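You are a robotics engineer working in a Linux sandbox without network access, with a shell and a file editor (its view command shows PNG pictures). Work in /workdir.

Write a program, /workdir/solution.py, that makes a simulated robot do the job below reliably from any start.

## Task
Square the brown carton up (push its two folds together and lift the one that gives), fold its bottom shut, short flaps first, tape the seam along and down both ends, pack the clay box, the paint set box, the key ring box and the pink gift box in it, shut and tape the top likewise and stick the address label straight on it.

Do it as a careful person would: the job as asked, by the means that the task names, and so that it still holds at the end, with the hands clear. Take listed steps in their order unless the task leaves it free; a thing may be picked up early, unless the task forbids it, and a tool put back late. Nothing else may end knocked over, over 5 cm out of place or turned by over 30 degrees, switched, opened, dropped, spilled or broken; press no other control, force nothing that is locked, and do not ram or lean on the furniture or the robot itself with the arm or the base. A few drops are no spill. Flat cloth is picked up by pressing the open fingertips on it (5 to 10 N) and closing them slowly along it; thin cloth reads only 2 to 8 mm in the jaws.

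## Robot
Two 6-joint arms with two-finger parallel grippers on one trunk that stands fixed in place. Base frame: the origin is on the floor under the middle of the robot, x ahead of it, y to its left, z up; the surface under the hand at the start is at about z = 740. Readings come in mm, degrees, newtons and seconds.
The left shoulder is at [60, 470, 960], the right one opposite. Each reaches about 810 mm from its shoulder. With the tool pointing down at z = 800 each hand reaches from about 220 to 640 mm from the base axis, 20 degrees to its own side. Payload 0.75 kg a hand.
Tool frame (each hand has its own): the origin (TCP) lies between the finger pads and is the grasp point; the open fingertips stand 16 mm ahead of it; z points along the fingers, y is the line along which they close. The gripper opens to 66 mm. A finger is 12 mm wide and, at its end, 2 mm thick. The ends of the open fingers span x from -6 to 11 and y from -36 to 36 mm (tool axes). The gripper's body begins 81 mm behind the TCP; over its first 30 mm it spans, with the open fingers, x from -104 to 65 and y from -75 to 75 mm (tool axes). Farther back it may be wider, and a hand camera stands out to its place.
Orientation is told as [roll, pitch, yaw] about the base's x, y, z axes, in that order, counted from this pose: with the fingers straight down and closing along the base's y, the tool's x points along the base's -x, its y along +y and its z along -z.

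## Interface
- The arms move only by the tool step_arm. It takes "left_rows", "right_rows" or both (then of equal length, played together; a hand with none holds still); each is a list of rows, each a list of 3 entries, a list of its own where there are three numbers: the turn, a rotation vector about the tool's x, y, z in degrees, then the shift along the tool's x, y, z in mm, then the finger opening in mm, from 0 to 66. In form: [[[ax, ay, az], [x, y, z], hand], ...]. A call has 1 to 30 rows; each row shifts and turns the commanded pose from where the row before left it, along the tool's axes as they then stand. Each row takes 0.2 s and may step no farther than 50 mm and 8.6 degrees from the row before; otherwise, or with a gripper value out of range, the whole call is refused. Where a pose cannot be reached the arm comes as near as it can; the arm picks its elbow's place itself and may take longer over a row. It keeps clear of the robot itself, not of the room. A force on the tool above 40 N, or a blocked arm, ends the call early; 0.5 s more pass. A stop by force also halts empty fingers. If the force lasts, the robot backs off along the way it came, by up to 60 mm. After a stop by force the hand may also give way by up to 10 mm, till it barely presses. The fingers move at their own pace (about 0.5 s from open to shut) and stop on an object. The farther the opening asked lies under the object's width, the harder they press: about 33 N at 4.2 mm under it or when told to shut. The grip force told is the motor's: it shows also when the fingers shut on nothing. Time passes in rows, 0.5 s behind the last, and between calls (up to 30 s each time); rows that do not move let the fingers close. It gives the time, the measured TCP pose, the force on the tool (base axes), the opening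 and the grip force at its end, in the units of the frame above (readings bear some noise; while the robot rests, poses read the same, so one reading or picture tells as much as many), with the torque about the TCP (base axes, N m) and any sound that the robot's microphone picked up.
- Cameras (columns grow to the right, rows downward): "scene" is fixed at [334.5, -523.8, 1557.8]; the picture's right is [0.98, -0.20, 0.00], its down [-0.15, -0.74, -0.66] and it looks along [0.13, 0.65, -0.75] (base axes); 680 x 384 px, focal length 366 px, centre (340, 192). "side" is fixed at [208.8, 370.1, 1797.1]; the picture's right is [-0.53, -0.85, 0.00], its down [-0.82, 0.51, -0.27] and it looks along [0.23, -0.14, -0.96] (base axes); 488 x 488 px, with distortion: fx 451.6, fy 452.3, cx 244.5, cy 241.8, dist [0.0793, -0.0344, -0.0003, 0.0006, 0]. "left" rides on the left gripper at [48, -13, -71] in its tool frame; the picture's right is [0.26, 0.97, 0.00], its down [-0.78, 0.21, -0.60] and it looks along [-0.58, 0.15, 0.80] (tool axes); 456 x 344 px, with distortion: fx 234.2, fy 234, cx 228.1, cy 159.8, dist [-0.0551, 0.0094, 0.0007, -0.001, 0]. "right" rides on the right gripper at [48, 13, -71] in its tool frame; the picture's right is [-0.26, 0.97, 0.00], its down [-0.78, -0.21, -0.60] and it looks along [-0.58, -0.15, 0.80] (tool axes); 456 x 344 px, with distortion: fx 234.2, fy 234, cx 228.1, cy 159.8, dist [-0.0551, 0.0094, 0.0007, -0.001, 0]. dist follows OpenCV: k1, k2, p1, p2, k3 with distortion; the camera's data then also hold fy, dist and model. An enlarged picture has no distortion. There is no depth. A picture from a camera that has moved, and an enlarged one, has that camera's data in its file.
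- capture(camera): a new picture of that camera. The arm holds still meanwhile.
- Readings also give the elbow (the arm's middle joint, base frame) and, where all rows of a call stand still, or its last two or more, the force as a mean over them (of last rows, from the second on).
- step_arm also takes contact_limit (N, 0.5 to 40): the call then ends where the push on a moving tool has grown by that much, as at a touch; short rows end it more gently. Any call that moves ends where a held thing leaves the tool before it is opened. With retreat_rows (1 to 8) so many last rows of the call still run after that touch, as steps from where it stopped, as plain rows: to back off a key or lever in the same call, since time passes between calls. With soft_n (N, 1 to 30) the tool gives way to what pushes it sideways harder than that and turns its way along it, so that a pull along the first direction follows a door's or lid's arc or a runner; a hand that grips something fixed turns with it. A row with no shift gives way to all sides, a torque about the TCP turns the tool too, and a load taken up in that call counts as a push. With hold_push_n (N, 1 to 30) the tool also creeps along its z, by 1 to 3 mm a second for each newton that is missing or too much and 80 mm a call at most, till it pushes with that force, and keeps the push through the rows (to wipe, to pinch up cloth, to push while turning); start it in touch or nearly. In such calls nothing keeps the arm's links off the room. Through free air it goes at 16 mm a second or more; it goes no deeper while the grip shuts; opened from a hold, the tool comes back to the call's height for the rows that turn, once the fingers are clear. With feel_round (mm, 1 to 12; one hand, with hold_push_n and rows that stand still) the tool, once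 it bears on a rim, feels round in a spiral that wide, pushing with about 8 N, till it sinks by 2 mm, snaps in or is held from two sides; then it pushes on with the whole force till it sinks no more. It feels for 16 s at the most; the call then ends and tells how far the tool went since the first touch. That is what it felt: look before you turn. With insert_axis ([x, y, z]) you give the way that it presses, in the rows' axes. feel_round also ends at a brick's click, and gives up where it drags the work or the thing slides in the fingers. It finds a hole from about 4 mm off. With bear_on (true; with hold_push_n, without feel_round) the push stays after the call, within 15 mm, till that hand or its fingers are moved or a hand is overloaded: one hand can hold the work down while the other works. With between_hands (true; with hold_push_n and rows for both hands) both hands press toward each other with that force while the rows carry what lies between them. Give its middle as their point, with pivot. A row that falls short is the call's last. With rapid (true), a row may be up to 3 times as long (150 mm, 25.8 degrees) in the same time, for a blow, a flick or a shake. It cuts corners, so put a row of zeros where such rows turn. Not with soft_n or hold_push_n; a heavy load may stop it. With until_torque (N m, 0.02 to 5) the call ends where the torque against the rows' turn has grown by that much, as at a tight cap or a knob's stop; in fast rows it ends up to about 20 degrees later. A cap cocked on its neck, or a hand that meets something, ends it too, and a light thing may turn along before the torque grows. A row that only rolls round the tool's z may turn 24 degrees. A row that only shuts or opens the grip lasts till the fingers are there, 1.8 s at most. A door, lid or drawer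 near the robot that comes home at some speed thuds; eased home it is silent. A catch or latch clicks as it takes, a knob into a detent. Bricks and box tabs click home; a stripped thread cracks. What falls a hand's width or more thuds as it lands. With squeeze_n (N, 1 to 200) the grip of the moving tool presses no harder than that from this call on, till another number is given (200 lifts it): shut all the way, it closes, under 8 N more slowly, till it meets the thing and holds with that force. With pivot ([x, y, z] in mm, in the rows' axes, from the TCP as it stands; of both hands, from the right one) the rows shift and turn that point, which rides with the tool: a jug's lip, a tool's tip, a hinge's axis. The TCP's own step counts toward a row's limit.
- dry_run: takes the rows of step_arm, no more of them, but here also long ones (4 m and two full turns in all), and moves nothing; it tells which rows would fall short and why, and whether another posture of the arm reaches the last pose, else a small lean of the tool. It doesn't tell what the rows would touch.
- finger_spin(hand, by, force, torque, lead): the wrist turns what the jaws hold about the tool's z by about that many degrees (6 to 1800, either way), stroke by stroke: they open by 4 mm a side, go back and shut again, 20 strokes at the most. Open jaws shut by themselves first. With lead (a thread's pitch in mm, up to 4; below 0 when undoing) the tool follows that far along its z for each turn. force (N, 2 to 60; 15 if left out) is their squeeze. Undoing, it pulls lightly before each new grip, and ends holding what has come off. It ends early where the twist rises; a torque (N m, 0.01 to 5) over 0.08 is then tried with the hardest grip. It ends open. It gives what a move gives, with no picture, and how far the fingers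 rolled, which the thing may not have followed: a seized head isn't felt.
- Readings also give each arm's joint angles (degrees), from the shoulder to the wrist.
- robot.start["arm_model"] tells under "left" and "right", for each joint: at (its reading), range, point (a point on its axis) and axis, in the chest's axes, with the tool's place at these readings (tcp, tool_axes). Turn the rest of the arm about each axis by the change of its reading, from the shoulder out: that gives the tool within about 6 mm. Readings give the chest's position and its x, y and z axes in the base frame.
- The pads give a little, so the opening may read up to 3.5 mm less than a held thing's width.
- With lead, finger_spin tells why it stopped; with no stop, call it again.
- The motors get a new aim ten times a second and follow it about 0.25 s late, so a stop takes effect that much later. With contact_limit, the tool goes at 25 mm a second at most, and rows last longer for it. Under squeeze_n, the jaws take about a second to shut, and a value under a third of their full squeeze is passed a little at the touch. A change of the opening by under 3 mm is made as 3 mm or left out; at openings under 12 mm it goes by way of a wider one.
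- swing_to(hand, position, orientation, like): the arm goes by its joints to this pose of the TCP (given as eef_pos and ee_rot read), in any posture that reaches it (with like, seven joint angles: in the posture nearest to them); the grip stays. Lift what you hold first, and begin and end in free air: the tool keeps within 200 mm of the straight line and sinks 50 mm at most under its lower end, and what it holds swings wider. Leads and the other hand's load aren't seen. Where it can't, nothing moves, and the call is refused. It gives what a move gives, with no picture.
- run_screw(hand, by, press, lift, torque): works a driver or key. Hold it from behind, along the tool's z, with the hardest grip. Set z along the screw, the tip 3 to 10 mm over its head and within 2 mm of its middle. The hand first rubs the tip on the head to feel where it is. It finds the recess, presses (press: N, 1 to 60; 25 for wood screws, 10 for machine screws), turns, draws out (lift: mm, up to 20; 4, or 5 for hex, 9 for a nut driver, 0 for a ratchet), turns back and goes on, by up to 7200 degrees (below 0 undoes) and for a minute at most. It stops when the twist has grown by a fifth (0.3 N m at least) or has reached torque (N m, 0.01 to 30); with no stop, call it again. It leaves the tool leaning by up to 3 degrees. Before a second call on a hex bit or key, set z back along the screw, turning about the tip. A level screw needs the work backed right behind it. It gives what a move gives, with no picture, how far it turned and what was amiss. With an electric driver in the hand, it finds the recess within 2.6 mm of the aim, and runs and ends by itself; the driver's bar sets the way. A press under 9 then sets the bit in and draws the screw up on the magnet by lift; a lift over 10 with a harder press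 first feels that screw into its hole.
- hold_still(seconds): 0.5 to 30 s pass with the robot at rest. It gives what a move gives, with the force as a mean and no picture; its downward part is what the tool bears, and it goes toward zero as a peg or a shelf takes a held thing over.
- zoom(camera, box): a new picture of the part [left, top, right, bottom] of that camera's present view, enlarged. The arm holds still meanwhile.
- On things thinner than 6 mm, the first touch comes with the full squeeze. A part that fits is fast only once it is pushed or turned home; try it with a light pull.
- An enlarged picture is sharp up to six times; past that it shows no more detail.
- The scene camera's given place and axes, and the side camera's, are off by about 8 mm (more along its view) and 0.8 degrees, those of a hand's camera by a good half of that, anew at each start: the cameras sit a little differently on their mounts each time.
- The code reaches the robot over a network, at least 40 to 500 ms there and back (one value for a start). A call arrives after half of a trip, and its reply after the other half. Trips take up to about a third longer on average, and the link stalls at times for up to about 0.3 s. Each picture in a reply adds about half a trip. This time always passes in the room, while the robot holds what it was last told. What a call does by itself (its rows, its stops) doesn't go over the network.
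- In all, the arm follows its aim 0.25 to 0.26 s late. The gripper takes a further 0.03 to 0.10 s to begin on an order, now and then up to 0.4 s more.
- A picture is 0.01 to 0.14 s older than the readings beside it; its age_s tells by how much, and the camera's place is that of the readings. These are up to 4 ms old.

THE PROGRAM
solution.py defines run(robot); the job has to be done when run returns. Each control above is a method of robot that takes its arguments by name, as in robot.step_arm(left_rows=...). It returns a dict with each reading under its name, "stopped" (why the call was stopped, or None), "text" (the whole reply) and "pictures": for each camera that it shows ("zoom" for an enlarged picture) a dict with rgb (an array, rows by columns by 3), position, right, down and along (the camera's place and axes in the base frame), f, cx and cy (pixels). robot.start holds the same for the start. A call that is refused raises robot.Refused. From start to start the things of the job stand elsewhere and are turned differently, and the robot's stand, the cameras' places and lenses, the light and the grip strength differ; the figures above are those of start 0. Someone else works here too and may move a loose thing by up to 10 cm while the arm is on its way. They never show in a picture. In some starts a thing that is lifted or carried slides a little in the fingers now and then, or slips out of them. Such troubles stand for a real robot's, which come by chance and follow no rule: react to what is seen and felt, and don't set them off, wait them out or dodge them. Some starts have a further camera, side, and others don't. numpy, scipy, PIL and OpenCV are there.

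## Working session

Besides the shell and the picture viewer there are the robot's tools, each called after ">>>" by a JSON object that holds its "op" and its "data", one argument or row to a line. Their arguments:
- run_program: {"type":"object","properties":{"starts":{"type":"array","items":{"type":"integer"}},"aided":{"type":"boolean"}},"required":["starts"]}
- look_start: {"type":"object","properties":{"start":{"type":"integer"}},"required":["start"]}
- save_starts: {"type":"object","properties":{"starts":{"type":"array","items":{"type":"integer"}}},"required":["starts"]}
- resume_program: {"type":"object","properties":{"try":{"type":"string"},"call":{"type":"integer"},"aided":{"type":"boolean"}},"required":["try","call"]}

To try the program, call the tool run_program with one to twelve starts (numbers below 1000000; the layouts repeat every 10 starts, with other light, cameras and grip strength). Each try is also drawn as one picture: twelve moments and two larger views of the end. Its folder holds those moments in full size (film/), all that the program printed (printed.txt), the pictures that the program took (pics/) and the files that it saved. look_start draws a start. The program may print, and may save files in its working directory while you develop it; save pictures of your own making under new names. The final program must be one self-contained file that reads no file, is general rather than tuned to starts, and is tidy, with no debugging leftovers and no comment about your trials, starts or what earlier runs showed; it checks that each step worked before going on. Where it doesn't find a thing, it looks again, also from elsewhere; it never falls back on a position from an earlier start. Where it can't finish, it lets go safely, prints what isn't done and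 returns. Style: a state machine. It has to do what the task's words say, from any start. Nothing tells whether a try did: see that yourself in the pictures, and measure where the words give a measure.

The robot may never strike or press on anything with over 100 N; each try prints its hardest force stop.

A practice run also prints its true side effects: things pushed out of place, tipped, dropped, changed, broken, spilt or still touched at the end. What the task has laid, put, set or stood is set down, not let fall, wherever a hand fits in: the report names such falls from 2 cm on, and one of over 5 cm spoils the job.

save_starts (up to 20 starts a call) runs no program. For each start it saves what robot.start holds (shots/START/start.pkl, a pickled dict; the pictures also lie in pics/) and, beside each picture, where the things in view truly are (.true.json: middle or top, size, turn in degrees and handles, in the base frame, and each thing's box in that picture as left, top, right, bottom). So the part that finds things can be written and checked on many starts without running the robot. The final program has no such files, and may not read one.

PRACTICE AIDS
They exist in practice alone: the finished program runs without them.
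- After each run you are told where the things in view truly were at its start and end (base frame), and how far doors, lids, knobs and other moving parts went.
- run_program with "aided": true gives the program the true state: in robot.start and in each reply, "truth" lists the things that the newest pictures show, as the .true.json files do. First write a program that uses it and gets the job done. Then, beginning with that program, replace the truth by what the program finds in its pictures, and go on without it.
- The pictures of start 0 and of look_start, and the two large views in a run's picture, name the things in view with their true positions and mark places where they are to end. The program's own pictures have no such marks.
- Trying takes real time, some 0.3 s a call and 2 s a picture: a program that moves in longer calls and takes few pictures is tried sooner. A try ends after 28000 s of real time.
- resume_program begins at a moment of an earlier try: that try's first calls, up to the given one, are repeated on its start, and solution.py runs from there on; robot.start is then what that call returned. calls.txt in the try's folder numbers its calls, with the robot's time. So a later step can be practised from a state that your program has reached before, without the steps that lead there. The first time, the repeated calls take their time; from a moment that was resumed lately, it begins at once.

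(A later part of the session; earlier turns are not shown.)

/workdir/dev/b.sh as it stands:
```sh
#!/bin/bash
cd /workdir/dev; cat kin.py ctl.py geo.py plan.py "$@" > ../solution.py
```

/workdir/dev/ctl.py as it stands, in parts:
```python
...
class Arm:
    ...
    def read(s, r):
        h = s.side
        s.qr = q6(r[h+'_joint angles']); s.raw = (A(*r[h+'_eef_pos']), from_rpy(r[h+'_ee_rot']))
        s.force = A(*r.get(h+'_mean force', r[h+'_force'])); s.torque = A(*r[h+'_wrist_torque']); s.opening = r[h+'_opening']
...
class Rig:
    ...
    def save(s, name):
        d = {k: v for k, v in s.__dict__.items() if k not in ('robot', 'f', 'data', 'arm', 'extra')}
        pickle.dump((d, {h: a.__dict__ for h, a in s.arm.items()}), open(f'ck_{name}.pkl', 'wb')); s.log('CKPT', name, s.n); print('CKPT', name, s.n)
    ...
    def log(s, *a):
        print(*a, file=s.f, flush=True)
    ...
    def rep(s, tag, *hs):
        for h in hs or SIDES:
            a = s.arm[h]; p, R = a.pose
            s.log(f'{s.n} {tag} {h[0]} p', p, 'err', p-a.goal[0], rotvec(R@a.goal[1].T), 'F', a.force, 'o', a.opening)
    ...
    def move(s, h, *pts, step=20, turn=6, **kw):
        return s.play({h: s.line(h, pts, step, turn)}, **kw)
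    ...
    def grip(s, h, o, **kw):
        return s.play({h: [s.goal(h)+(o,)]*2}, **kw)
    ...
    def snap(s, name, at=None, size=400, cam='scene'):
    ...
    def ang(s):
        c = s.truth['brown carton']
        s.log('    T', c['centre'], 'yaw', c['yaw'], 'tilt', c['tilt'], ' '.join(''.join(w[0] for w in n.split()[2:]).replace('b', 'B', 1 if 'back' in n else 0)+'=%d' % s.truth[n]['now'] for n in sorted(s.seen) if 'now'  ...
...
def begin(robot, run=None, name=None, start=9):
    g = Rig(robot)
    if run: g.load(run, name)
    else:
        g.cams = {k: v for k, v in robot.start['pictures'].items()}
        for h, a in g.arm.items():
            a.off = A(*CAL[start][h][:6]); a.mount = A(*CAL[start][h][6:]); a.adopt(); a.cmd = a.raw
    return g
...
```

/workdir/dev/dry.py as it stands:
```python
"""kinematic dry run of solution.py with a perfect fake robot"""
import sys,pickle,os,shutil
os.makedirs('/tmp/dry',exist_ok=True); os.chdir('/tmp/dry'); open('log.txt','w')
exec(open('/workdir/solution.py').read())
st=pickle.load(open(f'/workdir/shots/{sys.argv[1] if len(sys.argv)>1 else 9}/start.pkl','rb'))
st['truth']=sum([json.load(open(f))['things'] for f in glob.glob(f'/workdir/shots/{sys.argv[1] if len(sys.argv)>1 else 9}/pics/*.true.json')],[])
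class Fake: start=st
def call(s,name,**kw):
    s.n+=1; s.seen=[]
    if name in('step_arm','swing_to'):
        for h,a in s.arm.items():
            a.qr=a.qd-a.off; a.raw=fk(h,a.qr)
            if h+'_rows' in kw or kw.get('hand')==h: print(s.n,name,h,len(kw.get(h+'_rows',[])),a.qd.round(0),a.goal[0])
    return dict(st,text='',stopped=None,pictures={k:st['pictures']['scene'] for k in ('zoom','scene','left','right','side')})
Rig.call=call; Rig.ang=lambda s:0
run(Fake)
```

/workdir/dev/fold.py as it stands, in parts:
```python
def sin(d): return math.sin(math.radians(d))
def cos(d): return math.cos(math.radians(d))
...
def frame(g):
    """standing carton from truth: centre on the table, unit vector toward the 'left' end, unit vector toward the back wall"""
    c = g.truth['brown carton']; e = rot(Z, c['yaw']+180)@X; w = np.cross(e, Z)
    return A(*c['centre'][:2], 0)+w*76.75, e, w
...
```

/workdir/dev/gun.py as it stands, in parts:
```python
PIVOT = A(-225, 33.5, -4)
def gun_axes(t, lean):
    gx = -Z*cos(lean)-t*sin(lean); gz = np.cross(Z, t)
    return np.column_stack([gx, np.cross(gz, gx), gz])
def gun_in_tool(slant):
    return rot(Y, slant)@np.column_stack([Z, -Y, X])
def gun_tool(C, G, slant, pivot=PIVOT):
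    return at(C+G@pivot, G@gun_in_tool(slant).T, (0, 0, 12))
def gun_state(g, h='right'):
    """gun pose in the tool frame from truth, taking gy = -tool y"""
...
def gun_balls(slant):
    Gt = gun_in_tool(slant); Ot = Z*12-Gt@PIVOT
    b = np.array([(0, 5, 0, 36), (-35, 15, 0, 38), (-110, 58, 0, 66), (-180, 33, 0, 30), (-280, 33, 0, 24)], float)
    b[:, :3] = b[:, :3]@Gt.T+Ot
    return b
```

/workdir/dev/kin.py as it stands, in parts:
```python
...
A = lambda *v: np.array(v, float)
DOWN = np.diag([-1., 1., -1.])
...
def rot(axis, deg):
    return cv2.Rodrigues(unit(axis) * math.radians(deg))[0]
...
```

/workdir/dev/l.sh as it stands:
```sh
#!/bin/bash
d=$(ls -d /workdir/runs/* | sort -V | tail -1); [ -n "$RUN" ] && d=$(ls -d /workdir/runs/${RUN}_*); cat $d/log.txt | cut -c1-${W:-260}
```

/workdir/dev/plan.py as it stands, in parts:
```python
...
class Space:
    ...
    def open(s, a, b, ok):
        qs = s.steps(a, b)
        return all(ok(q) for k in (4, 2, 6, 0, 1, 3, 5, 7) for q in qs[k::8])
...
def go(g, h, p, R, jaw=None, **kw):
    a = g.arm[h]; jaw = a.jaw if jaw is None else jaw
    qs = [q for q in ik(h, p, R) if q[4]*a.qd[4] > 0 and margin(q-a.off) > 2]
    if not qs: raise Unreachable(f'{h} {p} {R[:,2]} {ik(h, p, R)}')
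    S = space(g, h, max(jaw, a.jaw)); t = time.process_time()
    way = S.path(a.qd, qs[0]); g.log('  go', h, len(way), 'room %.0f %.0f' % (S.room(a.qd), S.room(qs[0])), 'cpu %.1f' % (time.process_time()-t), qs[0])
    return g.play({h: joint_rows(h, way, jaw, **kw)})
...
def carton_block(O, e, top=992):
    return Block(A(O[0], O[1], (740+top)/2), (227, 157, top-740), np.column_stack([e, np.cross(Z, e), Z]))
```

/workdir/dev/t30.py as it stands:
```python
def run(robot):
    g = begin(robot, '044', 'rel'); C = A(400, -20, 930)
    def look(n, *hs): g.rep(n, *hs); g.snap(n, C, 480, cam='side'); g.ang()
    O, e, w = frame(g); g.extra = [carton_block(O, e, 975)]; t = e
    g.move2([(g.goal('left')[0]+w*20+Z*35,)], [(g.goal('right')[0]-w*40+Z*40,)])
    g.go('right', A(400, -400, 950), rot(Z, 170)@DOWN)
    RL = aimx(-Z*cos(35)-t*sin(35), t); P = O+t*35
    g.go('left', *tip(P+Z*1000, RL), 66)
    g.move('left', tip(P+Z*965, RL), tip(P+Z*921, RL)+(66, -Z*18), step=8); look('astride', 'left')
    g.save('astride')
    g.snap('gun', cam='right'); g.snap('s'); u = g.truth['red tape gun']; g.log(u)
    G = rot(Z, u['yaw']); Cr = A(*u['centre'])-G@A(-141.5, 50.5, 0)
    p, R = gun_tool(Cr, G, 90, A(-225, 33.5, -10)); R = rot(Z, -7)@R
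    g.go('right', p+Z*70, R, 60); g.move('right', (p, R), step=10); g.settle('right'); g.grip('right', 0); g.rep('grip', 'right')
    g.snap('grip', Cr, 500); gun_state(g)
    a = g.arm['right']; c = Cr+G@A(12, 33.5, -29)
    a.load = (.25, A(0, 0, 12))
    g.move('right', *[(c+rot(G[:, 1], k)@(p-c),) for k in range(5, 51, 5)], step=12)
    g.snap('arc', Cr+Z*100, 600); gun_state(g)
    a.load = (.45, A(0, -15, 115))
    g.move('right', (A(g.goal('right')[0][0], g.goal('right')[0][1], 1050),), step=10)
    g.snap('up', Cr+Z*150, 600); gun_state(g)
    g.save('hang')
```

>>> {"op": "resume_program", "data": {
  "try": "runs/044_start9",
  "call": 164,
  "aided": true
}}

```text
start 9: the program crashed; ended at 280 s after 8 calls; force stops 0; side effects: carton back bottom is still touched; carton front bottom is still touched; picture: runs/045_start9/film.png
truly, at the start (base frame, mm): brown carton middle [430.0, 100.0, 742.0], turned -90.0 degrees; clay box middle [344.0, 476.0, 765.0], turned 67.0 degrees; brown carton inside top [385.0, 100.0, 818.0], turned -90.0 degrees; paint set box middle [415.0, 441.0, 763.0], turned 60.0 degrees; key ring box middle [487.0, 406.0, 761.0], turned 70.0 degrees; pink gift box middle [559.0, 371.0, 767.0], turned 57.0 degrees; address label middle [469.0, -250.0, 815.0], turned -90.0 degrees; brown carton back bottom flap middle [341.0, -50.0, 751.0], turned to 0.0 degrees (shut 90.0, open 0.0); brown carton back wall middle [430.0, -50.0, 751.0], turned to 178.0 degrees (shut 90.0, open 0.0); brown carton front bottom flap middle [341.0, 100.0, 742.0], turned to 0.0 degrees (shut 90.0, open 0.0); brown carton left bottom flap middle [345.0, 135.0, 748.0], turned to 0.0 degrees (shut 90.0, open 0.0); order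 ware board middle [449.0, 419.0, 744.0], turned 64.0 degrees; brown carton left wall middle [430.0, 135.0, 748.0], turned to 2.0 degrees (shut 90.0, open 0.0); door lever middle [89.0, 671.0, 1021.0], turned to -0.0 degrees (shut 0.0, open 40.0); brown carton back top flap middle [519.0, -50.0, 751.0], turned to 0.0 degrees (shut 90.0, open 0.0); brown carton front top flap middle [519.0, 100.0, 742.0], turned to 0.0 degrees (shut 90.0, open 0.0)
truly, at the end (base frame, mm): brown carton middle [385.0, -84.0, 866.0], turned -26.0 degrees; clay box middle [344.0, 476.0, 765.0], turned 67.0 degrees; brown carton inside top [419.0, -15.0, 911.0], turned -26.0 degrees; paint set box middle [415.0, 441.0, 763.0], turned 60.0 degrees; key ring box middle [487.0, 406.0, 761.0], turned 70.0 degrees; pink gift box middle [559.0, 371.0, 767.0], turned 57.0 degrees; address label middle [469.0, -250.0, 815.0], turned -90.0 degrees; brown carton left bottom flap middle [354.0, 14.0, 909.0], turned to 96.8 degrees (shut 90.0, open 0.0); brown carton front bottom flap middle [402.0, -50.0, 917.0], turned to 90.5 degrees (shut 90.0, open 0.0); brown carton back bottom flap middle [441.0, 17.0, 917.0], turned to 90.5 degrees (shut 90.0, open 0.0); brown carton left wall middle [321.0, 32.0, 866.0], turned to 87.4 degrees (shut 90.0, open 0.0); brown carton back wall middle [458.0, 51.0, 866.0], turned to 92.6 degrees (shut 90.0, open 0.0); brown carton right bottom flap middle [489.0, -47.0, 908.0], turned to 97.4 degrees (shut 90.0, open 0.0); brown carton left top flap middle [321.0, 32.0, 781.0], turned to -0.0 degrees (shut 90.0, open 0.0); brown carton right wall middle [522.0, -65.0, 866.0], turned to 87.4 degrees (shut 90.0, open 0.0); brown carton front top flap middle [386.0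, -83.0, 778.0], turned to 2.3 degrees (shut 90.0, open 0.0)
truly, parts that move: brown carton back bottom flap turns from 90 (shut) to 0 (open) degrees: 0 at the start, -1.4 to 90.5 on the way, 90.5 at the end; brown carton back wall turns from 90 (shut) to 0 (open) degrees: 178 at the start, 92.6 to 178 on the way, 92.6 at the end; brown carton front bottom flap turns from 90 (shut) to 0 (open) degrees: 0 at the start, -0.6 to 90.5 on the way, 90.5 at the end; brown carton left bottom flap turns from 90 (shut) to 0 (open) degrees: 0 at the start, 0 to 109.3 on the way, 96.8 at the end; brown carton left wall turns from 90 (shut) to 0 (open) degrees: 2 at the start, 2 to 87.4 on the way, 87.4 at the end; door lever turns from 0 (shut) to 40 (open) degrees: -0 at the start, -0 to -0 on the way, -0 at the end; brown carton back top flap turns from 90 (shut) to 0 (open) degrees: 0 at the start, 0 to 4.1 on the way, 0.9 at the end; brown carton front top flap turns from 90 (shut) to 0 (open) degrees: 0 at the start, -0.3 to 2.3 on the way, 2.3 at the end
CKPT astride 170
Traceback (most recent call last):
  File "solution.py", line 397, in run
    g.snap('gun', cam='right'); g.snap('s'); u = g.truth['red tape gun']; g.log(u)
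                                                 ~~~~~~~^^^^^^^^^^^^^^^^
KeyError: 'red tape gun'
```

```bash
cd /workdir/dev; ./l.sh; python3 mos.py 3 500 's0*.jpg'
```

```text
  go right 2 room 35 131 cpu 0.0 [  11.6    1.4  109.8    0.    68.8 -158.4]
  go left 3 room 21 21 cpu 0.0 [ 62.4  22.5  74.7 -24.2  55.9  45.3]
169 astride l p [379.9   3.3 933.3] err [-0.1 -2.  -0.9] [ 0.2 -0.1 -0.2] F [ 0.6 -2.5 20.3] o 64.4
    T [385.0, -84.0, 866.0] yaw -26.0 tilt 90 Bbf=90 Bw=92 fbf=90 ftf=2 lbf=96 ltf=0 lw=87 rbf=97 rw=87
CKPT astride 170
/workdir/runs/045_start9 3 (500, 1500, 3)
```

View /workdir/pics/m.png

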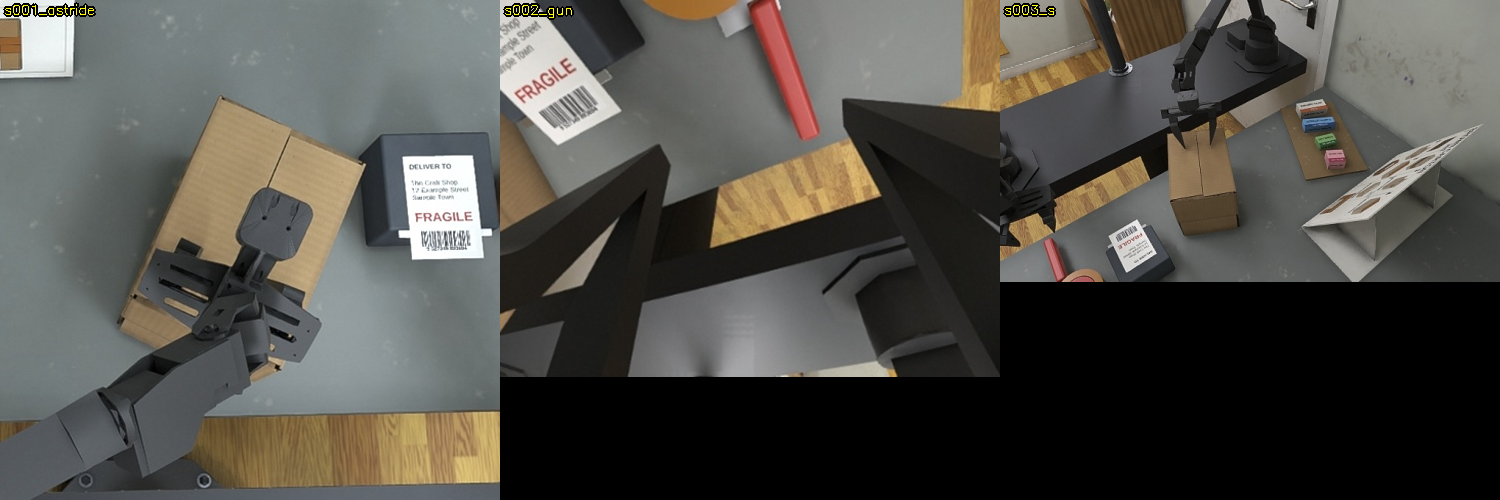

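```bash
cd /workdir/dev; python3 - <<'E'
s=open('t30.py').read()
a=s.index("    O, e, w = frame(g)"); b=s.index("    g.snap('gun'")
s=s[:a]+"    O, e, w = frame(g); g.extra = [carton_block(O, e, 925)]; t = e\n    g.go('right', A(530, -400, 950), rot(Z, 170)@DOWN)\n"+s[b:]
s=s.replace("'044', 'rel'","'045', 'astride'").replace(" g.snap('s');","")
open('t31.py','w').write(s)
E
./b.sh fold.py gun.py t31.py
```

```text
(no output)
```

>>> {"op": "resume_program", "data": {
  "try": "runs/045_start9",
  "call": 170,
  "aided": true
}}

```text
start 9: the program crashed; ended at 281 s after 2 calls; force stops 0; side effects: carton back bottom is still touched; carton front bottom is still touched; picture: runs/046_start9/film.png
truly, at the start (base frame, mm): brown carton middle [430.0, 100.0, 742.0], turned -90.0 degrees; clay box middle [344.0, 476.0, 765.0], turned 67.0 degrees; brown carton inside top [385.0, 100.0, 818.0], turned -90.0 degrees; paint set box middle [415.0, 441.0, 763.0], turned 60.0 degrees; key ring box middle [487.0, 406.0, 761.0], turned 70.0 degrees; pink gift box middle [559.0, 371.0, 767.0], turned 57.0 degrees; address label middle [469.0, -250.0, 815.0], turned -90.0 degrees; brown carton back bottom flap middle [341.0, -50.0, 751.0], turned to 0.0 degrees (shut 90.0, open 0.0); brown carton back wall middle [430.0, -50.0, 751.0], turned to 178.0 degrees (shut 90.0, open 0.0); brown carton front bottom flap middle [341.0, 100.0, 742.0], turned to 0.0 degrees (shut 90.0, open 0.0); brown carton left bottom flap middle [345.0, 135.0, 748.0], turned to 0.0 degrees (shut 90.0, open 0.0); order ware board middle [449.0, 419.0, 744.0], turned 64.0 degrees; brown carton left wall middle [430.0, 135.0, 748.0], turned to 2.0 degrees (shut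 90.0, open 0.0); door lever middle [89.0, 671.0, 1021.0], turned to -0.0 degrees (shut 0.0, open 40.0); brown carton back top flap middle [519.0, -50.0, 751.0], turned to 0.0 degrees (shut 90.0, open 0.0); brown carton front top flap middle [519.0, 100.0, 742.0], turned to 0.0 degrees (shut 90.0, open 0.0)
truly, at the end (base frame, mm): brown carton middle [385.0, -84.0, 866.0], turned -26.0 degrees; clay box middle [344.0, 476.0, 765.0], turned 67.0 degrees; brown carton inside top [419.0, -15.0, 911.0], turned -26.0 degrees; paint set box middle [415.0, 441.0, 763.0], turned 60.0 degrees; key ring box middle [487.0, 406.0, 761.0], turned 70.0 degrees; pink gift box middle [559.0, 371.0, 767.0], turned 57.0 degrees; address label middle [469.0, -250.0, 815.0], turned -90.0 degrees; brown carton left bottom flap middle [354.0, 14.0, 909.0], turned to 96.8 degrees (shut 90.0, open 0.0); brown carton front bottom flap middle [402.0, -50.0, 917.0], turned to 90.5 degrees (shut 90.0, open 0.0); brown carton back bottom flap middle [441.0, 17.0, 917.0], turned to 90.5 degrees (shut 90.0, open 0.0); brown carton left wall middle [321.0, 32.0, 866.0], turned to 87.4 degrees (shut 90.0, open 0.0); brown carton back wall middle [458.0, 51.0, 866.0], turned to 92.6 degrees (shut 90.0, open 0.0); brown carton right bottom flap middle [489.0, -47.0, 908.0], turned to 97.4 degrees (shut 90.0, open 0.0); brown carton left top flap middle [321.0, 32.0, 781.0], turned to -0.0 degrees (shut 90.0, open 0.0); brown carton right wall middle [522.0, -65.0, 866.0], turned to 87.4 degrees (shut 90.0, open 0.0); brown carton front top flap middle [386.0, -83.0, 778.0], turned to 2.4 degrees (shut 90.0, open 0.0)
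truly, parts that move: brown carton back bottom flap turns from 90 (shut) to 0 (open) degrees: 0 at the start, 0 to 90.5 on the way, 90.5 at the end; brown carton back wall turns from 90 (shut) to 0 (open) degrees: 178 at the start, 92.6 to 178 on the way, 92.6 at the end; brown carton front bottom flap turns from 90 (shut) to 0 (open) degrees: 0 at the start, 0 to 90.5 on the way, 90.5 at the end; brown carton left bottom flap turns from 90 (shut) to 0 (open) degrees: 0 at the start, 0 to 97.4 on the way, 96.8 at the end; brown carton left wall turns from 90 (shut) to 0 (open) degrees: 2 at the start, 2 to 87.4 on the way, 87.4 at the end; door lever turns from 0 (shut) to 40 (open) degrees: -0 at the start, -0 to -0 on the way, -0 at the end; brown carton back top flap turns from 90 (shut) to 0 (open) degrees: 0 at the start, 0 to 0.9 on the way, 0.9 at the end; brown carton front top flap turns from 90 (shut) to 0 (open) degrees: 0 at the start, 0 to 2.4 on the way, 2.4 at the end
Traceback (most recent call last):
  File "solution.py", line 392, in run
    g.snap('gun', cam='right'); u = g.truth['red tape gun']; g.log(u)
                                    ~~~~~~~^^^^^^^^^^^^^^^^
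KeyError: 'red tape gun'
```

```bash
cd /workdir/dev; ./l.sh; python3 mos.py 4 400 's0*.jpg'
```

```text
  go right 2 room 131 124 cpu 0.0 [   8.5   24.9   76.1    0.    79.  -161.5]
/workdir/runs/046_start9 1 (301, 1600, 3)
```

View /workdir/pics/m.png

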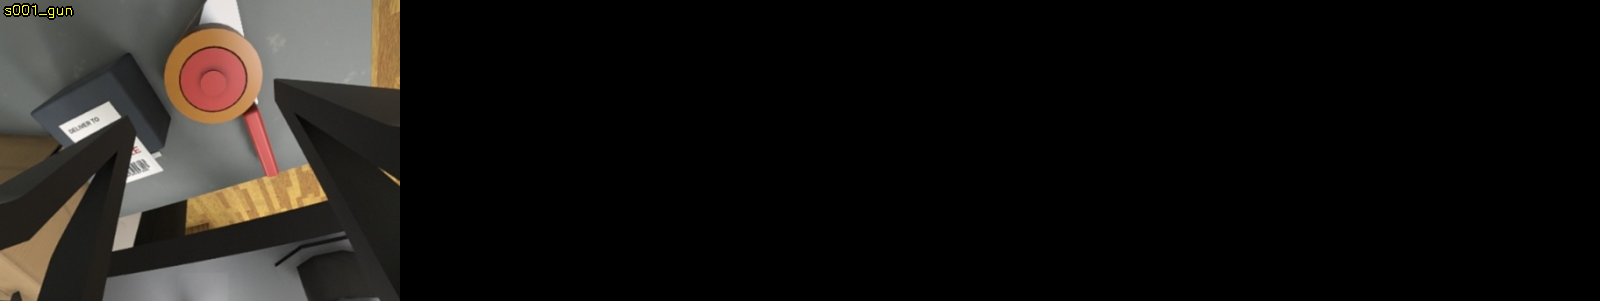

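```bash
cd /workdir; ls runs/046_start9/pics | tail -5; grep -l "tape gun" shots/*/pics/*.true.json | head -20; grep -h -o '"name": "[a-z ]*gun[^}]*}' shots/*/pics/*.true.json | head -5; grep -o "[a-z]* tape gun" -r runs/00[3-9]*/log.txt | sort | uniq -c; sed -n 1,12p dev/t6.py
```

```text
220_zoom.json
220_zoom.png
222_right.json
222_right.png
shots/1/pics/000_left.true.json
shots/1/pics/000_right.true.json
shots/1/pics/000_scene.true.json
shots/1/pics/000_side.true.json
shots/11/pics/000_left.true.json
shots/11/pics/000_right.true.json
shots/11/pics/000_scene.true.json
shots/11/pics/000_side.true.json
shots/12/pics/000_left.true.json
shots/12/pics/000_right.true.json
shots/12/pics/000_scene.true.json
shots/12/pics/000_side.true.json
shots/3/pics/000_left.true.json
shots/3/pics/000_right.true.json
shots/3/pics/000_scene.true.json
shots/3/pics/000_side.true.json
shots/4/pics/000_left.true.json
shots/4/pics/000_right.true.json
shots/4/pics/000_scene.true.json
shots/4/pics/000_side.true.json
"name": "red tape gun", "centre": [455.0, -405.0, 769.0], "size": [307.0, 125.0, 58.0], "yaw": 0.0, "tilt": 0, "foot_top_z": [740.0, 798.0], "handles": [[361.0, -422.0, 769.0]]}
"name": "red tape gun", "centre": [455.0, -405.0, 769.0], "size": [307.0, 125.0, 58.0], "yaw": 0.0, "tilt": 0, "foot_top_z": [740.0, 798.0], "handles": [[361.0, -422.0, 769.0]], "box": [332, -30, 475, 179]}
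"name": "red tape gun", "centre": [455.0, -405.0, 769.0], "size": [307.0, 125.0, 58.0], "yaw": 0.0, "tilt": 0, "foot_top_z": [740.0, 798.0], "handles": [[361.0, -422.0, 769.0]], "box": [422, 261, 501, 306]}
"name": "red tape gun", "centre": [455.0, -405.0, 769.0], "size": [307.0, 125.0, 58.0], "yaw": 0.0, "tilt": 0, "foot_top_z": [740.0, 798.0], "handles": [[361.0, -422.0, 769.0]], "box": [437, 143, 494, 275]}
"name": "red tape gun", "centre": [454.0, -405.0, 769.0], "size": [307.0, 125.0, 58.0], "yaw": 0.0, "tilt": 0, "foot_top_z": [740.0, 798.0], "handles": [[361.0, -422.0, 769.0]]}
      5 runs/006_start1/log.txt:red tape gun
     20 runs/007_start4/log.txt:red tape gun
      9 runs/009_start1/log.txt:red tape gun
def run(robot):
    g = begin(robot); h='right'
    c = g.cams['scene']
    P = A(450,-120,1000); d = unit(P-c['position'])
    g.swing('left', A(330,480,1080), DOWN)
    zt = unit(np.cross(np.cross(d, A(0,1,-1)), d))
    for nm, R, o in [('x', aimx(zt, d), 66), ('x0', aimx(zt, d), 0), ('y', aim(zt, d), 0)]:
        g.swing(h, P, R); g.grip(h, o); g.rep(nm, h)
        p, Rm = g.pose(h)
        r = g.snap(nm, p-Rm[:,2]*60, 250)
        pickle.dump((r['pictures']['zoom'], p, Rm), open(nm+'.pkl','wb'))
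    # press on the table
```

```bash
cd /workdir/dev; python3 - <<'E'
s=open('t31.py').read()
s=s.replace("    g.go('right', A(530, -400, 950), rot(Z, 170)@DOWN)\n","")
s=s.replace("g.snap('gun', cam='right'); u = g.truth['red tape gun']; g.log(u)","u = g.truth['red tape gun'] = dict(centre=[455, -405, 769], yaw=0, handles=[[361, -422, 769]])")
s=s.replace("g.snap('grip', Cr, 500); gun_state(g)","g.snap('grip'); gun_state(g)").replace("g.snap('arc', Cr+Z*100, 600)","g.snap('arc')").replace("g.snap('up', Cr+Z*150, 600)","g.snap('up')")
s+="""    t = e; G = gun_axes(t, 0); Cs = O-t*190+Z*900
    a.held = gun_balls(8)
    g.go('right', *gun_tool(A(430, -330, 880), G, 12)); g.snap('yawed'); gun_state(g)
    for sl in (67, 55):
        a.held = gun_balls(sl-6); a.load = (.45, gun_in_tool(55)@(A(-120, 50, 0)-PIVOT)+Z*12)
        g.move('right', gun_tool(A(500, -220, 900), G, sl), turn=4); g.snap('slant'); gun_state(g)
    g.snap('side', cam='side'); gun_state(g)
    g.save('ready')
"""
open('t31.py','w').write(s)
E
./b.sh fold.py gun.py t31.py; python3 dry.py 9
```

```text
171 step_arm right 3 [   9.    8.  126.   -0.   46. -164.] [ 371.5 -422.   841. ]
172 step_arm right 8 [   9.   19.  129.   -0.   32. -164.] [ 371.5 -422.   771. ]
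173 step_arm right 2 [   9.   19.  129.   -0.   32. -164.] [ 371.5 -422.   771. ]
175 step_arm right 20 [   7.   15.   93.   -0.   72. -166.] [ 479.9 -422.   941.5]
177 step_arm right 11 [   7.   12.   76.   -0.   92. -166.] [ 479.9 -422.  1050. ]
CKPT hang 178
179 step_arm right 15 [ 13.   8.  70.   9.  94. -50.] [ 460.8 -343.3 1116.7]
181 step_arm right 14 [  9.   7.  92.  68.  54. -84.] [ 527.  -241.  1129.7]
183 step_arm right 4 [ 12.   9.  82.  49.  60. -66.] [ 527.6 -239.9 1131.9]
CKPT ready 185
```

>>> {"op": "resume_program", "data": {
  "try": "runs/045_start9",
  "call": 170,
  "aided": true
}}

```text
start 9: the program ran to its end; ended at 303 s after 16 calls; force stops 0; side effects: carton back bottom is still touched; carton front bottom is still touched; ca gun is still touched; picture: runs/047_start9/film.png
truly, at the start (base frame, mm): brown carton middle [430.0, 100.0, 742.0], turned -90.0 degrees; clay box middle [344.0, 476.0, 765.0], turned 67.0 degrees; brown carton inside top [385.0, 100.0, 818.0], turned -90.0 degrees; paint set box middle [415.0, 441.0, 763.0], turned 60.0 degrees; key ring box middle [487.0, 406.0, 761.0], turned 70.0 degrees; pink gift box middle [559.0, 371.0, 767.0], turned 57.0 degrees; address label middle [469.0, -250.0, 815.0], turned -90.0 degrees; brown carton back bottom flap middle [341.0, -50.0, 751.0], turned to 0.0 degrees (shut 90.0, open 0.0); brown carton back wall middle [430.0, -50.0, 751.0], turned to 178.0 degrees (shut 90.0, open 0.0); brown carton front bottom flap middle [341.0, 100.0, 742.0], turned to 0.0 degrees (shut 90.0, open 0.0); brown carton left bottom flap middle [345.0, 135.0, 748.0], turned to 0.0 degrees (shut 90.0, open 0.0); order ware board middle [449.0, 419.0,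 744.0], turned 64.0 degrees; brown carton left wall middle [430.0, 135.0, 748.0], turned to 2.0 degrees (shut 90.0, open 0.0); door lever middle [89.0, 671.0, 1021.0], turned to -0.0 degrees (shut 0.0, open 40.0); brown carton back top flap middle [519.0, -50.0, 751.0], turned to 0.0 degrees (shut 90.0, open 0.0); brown carton front top flap middle [519.0, 100.0, 742.0], turned to 0.0 degrees (shut 90.0, open 0.0)
truly, at the end (base frame, mm): brown carton middle [385.0, -84.0, 866.0], turned -26.0 degrees; clay box middle [344.0, 476.0, 765.0], turned 67.0 degrees; brown carton inside top [419.0, -15.0, 911.0], turned -26.0 degrees; paint set box middle [415.0, 441.0, 763.0], turned 60.0 degrees; key ring box middle [487.0, 406.0, 761.0], turned 70.0 degrees; pink gift box middle [559.0, 371.0, 767.0], turned 57.0 degrees; address label middle [469.0, -250.0, 815.0], turned -90.0 degrees; brown carton left bottom flap middle [354.0, 14.0, 909.0], turned to 96.8 degrees (shut 90.0, open 0.0); brown carton front bottom flap middle [402.0, -50.0, 917.0], turned to 90.5 degrees (shut 90.0, open 0.0); brown carton back bottom flap middle [442.0, 17.0, 917.0], turned to 90.5 degrees (shut 90.0, open 0.0); brown carton left wall middle [321.0, 32.0, 866.0], turned to 87.4 degrees (shut 90.0, open 0.0); brown carton back wall middle [458.0, 51.0, 866.0], turned to 92.6 degrees (shut 90.0, open 0.0); red tape gun middle [553.0, -220.0, 1044.0], turned 67.0 degrees; brown carton right bottom flap middle [489.0, -47.0, 908.0], turned to 97.4 degrees (shut 90.0, open 0.0); brown carton left top flap middle [321.0, 32.0, 781.0], turned to -0.0 degrees (shut 90.0, open 0.0); brown carton right wall middle [523.0, -65.0, 866.0], turned to 87.4 degrees (shut 90.0, open 0.0)
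truly, parts that move: brown carton back bottom flap turns from 90 (shut) to 0 (open) degrees: 0 at the start, 0 to 90.5 on the way, 90.5 at the end; brown carton back wall turns from 90 (shut) to 0 (open) degrees: 178 at the start, 92.6 to 178 on the way, 92.6 at the end; brown carton front bottom flap turns from 90 (shut) to 0 (open) degrees: 0 at the start, 0 to 90.5 on the way, 90.5 at the end; brown carton left bottom flap turns from 90 (shut) to 0 (open) degrees: 0 at the start, 0 to 96.8 on the way, 96.8 at the end; brown carton left wall turns from 90 (shut) to 0 (open) degrees: 2 at the start, 2 to 87.4 on the way, 87.4 at the end; door lever turns from 0 (shut) to 40 (open) degrees: -0 at the start, -0 to -0 on the way, -0 at the end; brown carton back top flap turns from 90 (shut) to 0 (open) degrees: 0 at the start, 0 to 0 on the way, 0 at the end; brown carton front top flap turns from 90 (shut) to 0 (open) degrees: 0 at the start, 0 to 2.3 on the way, 2.3 at the end
CKPT hang 179
CKPT ready 186
```

```bash
cd /workdir/dev; ./l.sh; python3 mos.py 3 560 's0*.jpg'
```

```text
  go right 2 room 131 81 cpu 0.0 [   8.8    7.7  126.4   -0.    46.  -164.2]
174 grip r p [ 370.6 -421.4  770.3] err [-0.9  0.6 -0.7] [ 0.1  0.5 -0.1] F [-5.6 -1.   2.5] o 23.0
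    gun slant 90.4 inplane 6.5 pivot in gun [-225.9   32.2  -10.7] open 23.0 roller [ 596.  -456.   768.9] gz [0.0, -0.0, 1.0] seen
    gun slant 39.8 inplane -0.1 pivot in gun [-223.5   31.3  -14.1] open 21.9 roller [ 624.6 -470.3  762.9] gz [0.77, -0.09, 0.63] seen
    gun slant 25.0 inplane 0.2 pivot in gun [-223.7   32.3  -15.5] open 21.7 roller [ 578.8 -463.9  839.5] gz [0.91, -0.11, 0.41] seen
CKPT hang 179
  go right 2 room 40 29 cpu 0.0 [ 13.1   7.7  70.2   9.3  94.4 -49.5]
    gun slant 24.3 inplane -0.1 pivot in gun [-220.7   32.4  -10.6] open 21.7 roller [ 403.1 -378.   891.7] gz [-0.42, -0.88, 0.22] seen
    gun slant 26.2 inplane -1.0 pivot in gun [-222.7   33.4  -10.5] open 21.9 roller [556.9 -92.7 949.1] gz [-0.33, -0.68, -0.65] seen
    gun slant 33.4 inplane -0.4 pivot in gun [-223.    33.4  -10.7] open 21.7 roller [ 528.1 -150.8  913. ] gz [-0.41, -0.84, -0.36] seen
    gun slant 33.7 inplane -0.9 pivot in gun [-222.9   32.6  -10.3] open 21.7 roller [ 526.6 -151.   913.2] gz [-0.41, -0.84, -0.36] seen
CKPT ready 186
/workdir/runs/047_start9 7 (1192, 1680, 3)
```

View /workdir/pics/m.png

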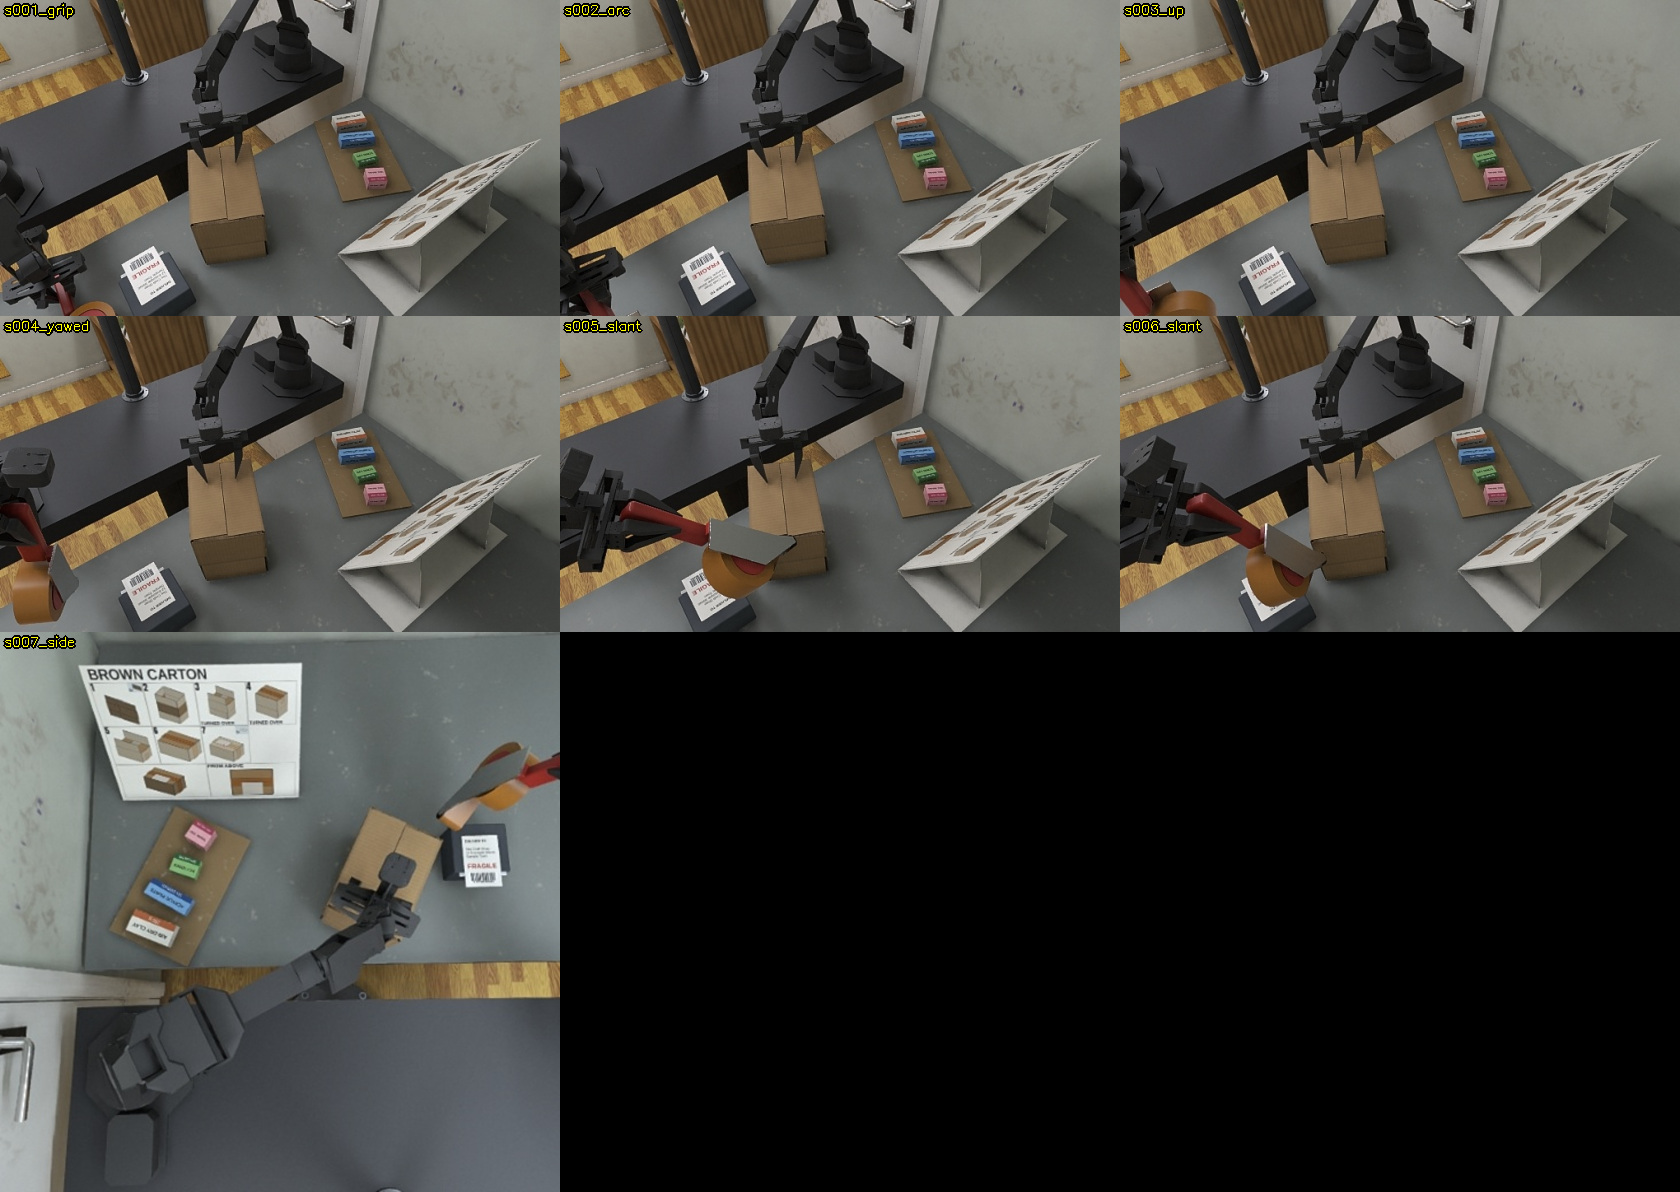

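```bash
cd /workdir/dev
cat > t32.py <<'E'
def run(robot):
    g = begin(robot, '047', 'ready'); a = g.arm['right']
    g.snap('s', cam='side'); O, e, w = frame(g); t = e; G = gun_axes(t, 0); g.extra = [carton_block(O, e, 925)]
    g.log(g.r['right_grip_force'])
    for n in (12, 7):
        g.grip('right', 0, squeeze_n=n); g.call('hold_still', seconds=1); g.snap('loose'); gun_state(g); g.log(g.r['right_grip_force'])
    g.grip('right', 0, squeeze_n=200); g.call('hold_still', seconds=1); g.snap('tight'); Ot, Gt = gun_state(g)
    def pose(s, z, lean):
        R = gun_axes(t, lean)@Gt.T
        return (O+t*s+Z*(920.5+z)-R@Ot, R)
    a.point = Ot
    def look(n):
        g.rep(n, 'right'); g.snap(n, O-t*100+Z*930, 330); g.ang(); g.snap(n, cam='side'); o, _ = gun_state(g); p, R = g.pose('right'); c = p+R@o-O
        g.log('    roller s %.1f w %.1f z %.1f' % (c@t, c@w, c[2]-920.5)); os.remove(f's{g.k:03d}_{n}.jpg')
    g.move('right', pose(-165, -30, 0), pose(-150, -55, 0), turn=3); look('near')
    g.save('near')
    g.move('right', pose(-125.5, -55, 0)+(0, t*5), step=5); look('wall')
    g.move('right', pose(-125.5, -20, 0), step=5); look('up')
    g.move('right', pose(-125.5, 0, 0), *[pose(-113.5-12*cos(k), 12*sin(k), 0)+(0, 5*(t*cos(k)-Z*sin(k))) for k in (22, 45, 68, 90)], pose(-100, 12, 0), step=5); look('edge')
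    g.move('right', pose(-45, 12, 0), step=6); look('top')
    g.snap('l', cam='left')
    g.save('top')
E
./b.sh fold.py gun.py t32.py; python3 dry.py 9
```

```text
188 step_arm right 2 [ 12.   9.  82.  49.  60. -66.] [ 527.6 -239.9 1131.9]
191 step_arm right 2 [ 12.   9.  82.  49.  60. -66.] [ 527.6 -239.9 1131.9]
194 step_arm right 2 [ 12.   9.  82.  49.  60. -66.] [ 527.6 -239.9 1131.9]Traceback (most recent call last):
  File "/workdir/dev/dry.py", line 16, in <module>
    run(Fake)
    ~~~^^^^^^
  File "<string>", line 401, in run
  File "<string>", line 168, in move
  File "<string>", line 150, in play
  File "<string>", line 105, in row
  File "<string>", line 99, in solve
Unreachable: right [ 581.5 -133.7 1126. ] [ 0.3  0.6 -0.8]
```

```bash
cd /workdir/dev; python3 - <<'E'
s=open('t32.py').read()
s=s.replace("    g.grip('right', 0, squeeze_n=200)","    g.move('right', gun_tool(A(500, -220, 900), G, 66), turn=3); g.snap('more'); gun_state(g)\n    g.grip('right', 0, squeeze_n=200)")
open('t32.py','w').write(s)
E
./b.sh fold.py gun.py t32.py
```

```text
(no output)
```

>>> {"op": "resume_program", "data": {
  "try": "runs/047_start9",
  "call": 186,
  "aided": true
}}

```text
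start 9: the program ran to its end; ended at 327 s after 28 calls; force stops 0; side effects: carton back bottom is still touched; carton front bottom is still touched; ca gun is still touched; picture: runs/048_start9/film.png
truly, at the start (base frame, mm): brown carton middle [430.0, 100.0, 742.0], turned -90.0 degrees; clay box middle [344.0, 476.0, 765.0], turned 67.0 degrees; brown carton inside top [385.0, 100.0, 818.0], turned -90.0 degrees; paint set box middle [415.0, 441.0, 763.0], turned 60.0 degrees; key ring box middle [487.0, 406.0, 761.0], turned 70.0 degrees; pink gift box middle [559.0, 371.0, 767.0], turned 57.0 degrees; address label middle [469.0, -250.0, 815.0], turned -90.0 degrees; brown carton back bottom flap middle [341.0, -50.0, 751.0], turned to 0.0 degrees (shut 90.0, open 0.0); brown carton back wall middle [430.0, -50.0, 751.0], turned to 178.0 degrees (shut 90.0, open 0.0); brown carton front bottom flap middle [341.0, 100.0, 742.0], turned to 0.0 degrees (shut 90.0, open 0.0); brown carton left bottom flap middle [345.0, 135.0, 748.0], turned to 0.0 degrees (shut 90.0, open 0.0); order ware board middle [449.0, 419.0, 744.0], turned 64.0 degrees; brown carton left wall middle [430.0, 135.0, 748.0], turned to 2.0 degrees (shut 90.0, open 0.0); door lever middle [89.0, 671.0, 1021.0], turned to -0.0 degrees (shut 0.0, open 40.0); brown carton back top flap middle [519.0, -50.0, 751.0], turned to 0.0 degrees (shut 90.0, open 0.0); brown carton front top flap middle [519.0, 100.0, 742.0], turned to 0.0 degrees (shut 90.0, open 0.0)
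truly, at the end (base frame, mm): brown carton middle [386.0, -84.0, 866.0], turned -26.0 degrees; clay box middle [344.0, 476.0, 765.0], turned 67.0 degrees; brown carton inside top [419.0, -15.0, 911.0], turned -26.0 degrees; paint set box middle [415.0, 441.0, 763.0], turned 60.0 degrees; key ring box middle [487.0, 406.0, 761.0], turned 70.0 degrees; pink gift box middle [559.0, 371.0, 767.0], turned 57.0 degrees; address label middle [469.0, -250.0, 815.0], turned -90.0 degrees; brown carton left bottom flap middle [355.0, 14.0, 909.0], turned to 96.8 degrees (shut 90.0, open 0.0); brown carton front bottom flap middle [402.0, -50.0, 917.0], turned to 90.5 degrees (shut 90.0, open 0.0); brown carton back bottom flap middle [442.0, 17.0, 917.0], turned to 90.5 degrees (shut 90.0, open 0.0); brown carton left wall middle [321.0, 32.0, 866.0], turned to 87.4 degrees (shut 90.0, open 0.0); brown carton back wall middle [458.0, 51.0, 866.0], turned to 92.6 degrees (shut 90.0, open 0.0); red tape gun middle [497.0, -58.0, 1072.0], turned -118.0 degrees; brown carton right bottom flap middle [489.0, -47.0, 908.0], turned to 97.4 degrees (shut 90.0, open 0.0); brown carton left top flap middle [321.0, 32.0, 781.0], turned to -0.0 degrees (shut 90.0, open 0.0); brown carton right wall middle [523.0, -65.0, 866.0], turned to 87.4 degrees (shut 90.0, open 0.0)
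truly, parts that move: brown carton back bottom flap turns from 90 (shut) to 0 (open) degrees: 0 at the start, 0 to 90.5 on the way, 90.5 at the end; brown carton back wall turns from 90 (shut) to 0 (open) degrees: 178 at the start, 92.6 to 178 on the way, 92.6 at the end; brown carton front bottom flap turns from 90 (shut) to 0 (open) degrees: 0 at the start, 0 to 90.5 on the way, 90.5 at the end; brown carton left bottom flap turns from 90 (shut) to 0 (open) degrees: 0 at the start, 0 to 96.8 on the way, 96.8 at the end; brown carton left wall turns from 90 (shut) to 0 (open) degrees: 2 at the start, 2 to 87.4 on the way, 87.4 at the end; door lever turns from 0 (shut) to 40 (open) degrees: -0 at the start, -0 to -0 on the way, -0 at the end; brown carton back top flap turns from 90 (shut) to 0 (open) degrees: 0 at the start, 0 to 0 on the way, 0 at the end; brown carton front top flap turns from 90 (shut) to 0 (open) degrees: 0 at the start, 0 to 2.3 on the way, 2.3 at the end
CKPT near 201
CKPT top 214
```

```bash
cd /workdir/dev; ./l.sh; python3 mos.py 3 520 's0*_near.jpg' 's0*_wall.jpg' 's0*_up.jpg' 's0*_edge.jpg' 's0*_top.jpg' 's0*_l.jpg'
```

```text
26.2
    gun slant 34.6 inplane -0.9 pivot in gun [-223.8   33.1  -10.5] open 21.9 roller [ 522.7 -153.1  911.5] gz [-0.41, -0.85, -0.34] seen
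13.3
    gun slant 45.4 inplane -0.5 pivot in gun [-223.6   32.7   -9.7] open 21.9 roller [ 507.5 -190.7  902.4] gz [-0.43, -0.89, -0.16] seen
7.9
    gun slant 53.0 inplane -0.6 pivot in gun [-224.9   33.5   -9.7] open 22.0 roller [ 514.9 -178.2  902.8] gz [-0.42, -0.88, -0.22] seen
    gun slant 52.8 inplane -0.7 pivot in gun [-224.8   32.7   -9.7] open 21.7 roller [ 514.8 -175.9  904.3] gz [-0.42, -0.88, -0.23] seen
199 near r p [ 582.2  -94.4 1091.8] err [-0.7  0.5 -5.7] [-0.3  1.1  0.1] F [20.8 12.1  1.5] o 21.7
    T [386.0, -84.0, 866.0] yaw -26.0 tilt 90 Bbf=90 Bw=92 fbf=90 lbf=96 ltf=0 lw=87 rbf=97 rw=87
    gun slant 53.0 inplane -1.0 pivot in gun [-224.8   35.    -9.8] open 21.7 roller [545.2 -80.8 860.5] gz [-0.44, -0.9, 0.02] seen
    roller s -142.6 w -3.6 z -60.0
CKPT near 201
202 wall r p [ 560.2  -84.3 1091.9] err [-0.7 -0.2 -5.6] [-0.5 -0.1  0.8] F [18.9  7.8 -1.6] o 21.9
    T [386.0, -84.0, 866.0] yaw -26.0 tilt 90 Bbf=90 Bw=92 fbf=90 lbf=96 ltf=0 lw=87 rbf=97 rw=87
    gun slant 53.2 inplane 1.1 pivot in gun [-224.9   35.4  -10.3] open 21.9 roller [534.3 -76.8 858.7] gz [-0.43, -0.9, 0.02] seen
    roller s -131.1 w -4.8 z -61.8
205 up r p [ 557.5  -83.1 1131.6] err [-3.4  1.  -0.9] [-0.7 -0.8  1.9] F [-13.7 -10.4 -11.5] o 21.9
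    T [386.0, -84.0, 866.0] yaw -26.0 tilt 90 Bbf=90 Bw=92 fbf=90 lbf=96 ltf=0 lw=87 rbf=97 rw=87
    gun slant 53.3 inplane 1.0 pivot in gun [-224.8   34.6  -10.1] open 21.9 roller [534.2 -77.1 898.3] gz [-0.41, -0.91, 0.01] seen
    roller s -131.1 w -5.1 z -22.2
208 edge r p [ 550.   -85.  1155.7] err [ 12.  -12.   -8.8] [-1.7 -0.6 -0.2] F [22.8 10.4  4.6] o 21.9
    T [386.0, -84.0, 866.0] yaw -26.0 tilt 90 Bbf=90 Bw=92 fbf=90 lbf=96 ltf=0 lw=87 rbf=97 rw=87
    gun slant 52.7 inplane 0.5 pivot in gun [-224.8   35.1  -10.5] open 21.9 roller [524.9 -79.1 922.5] gz [-0.44, -0.9, 0.02] seen
    roller s -123.6 w -11.0 z 2.0
  NOTE 211 heard: rip
211 top r p [ 500.5  -61.3 1165.4] err [ 12.  -12.5   0.9] [-1.2 -1.9 -0.4] F [14.6  8.9  5.8] o 23.2
    T [386.0, -84.0, 866.0] yaw -26.0 tilt 90 Bbf=90 Bw=92 fbf=90 lbf=96 ltf=0 lw=87 rbf=97 rw=87
    gun slant 55.0 inplane -3.1 pivot in gun [-227.9   55.2   -4.3] open 23.2 roller [448.7 -40.8 930.8] gz [-0.45, -0.89, 0.04] seen
    roller s -38.3 w -10.0 z 10.3
CKPT top 214
/workdir/runs/048_start9 6 (782, 1560, 3)
```

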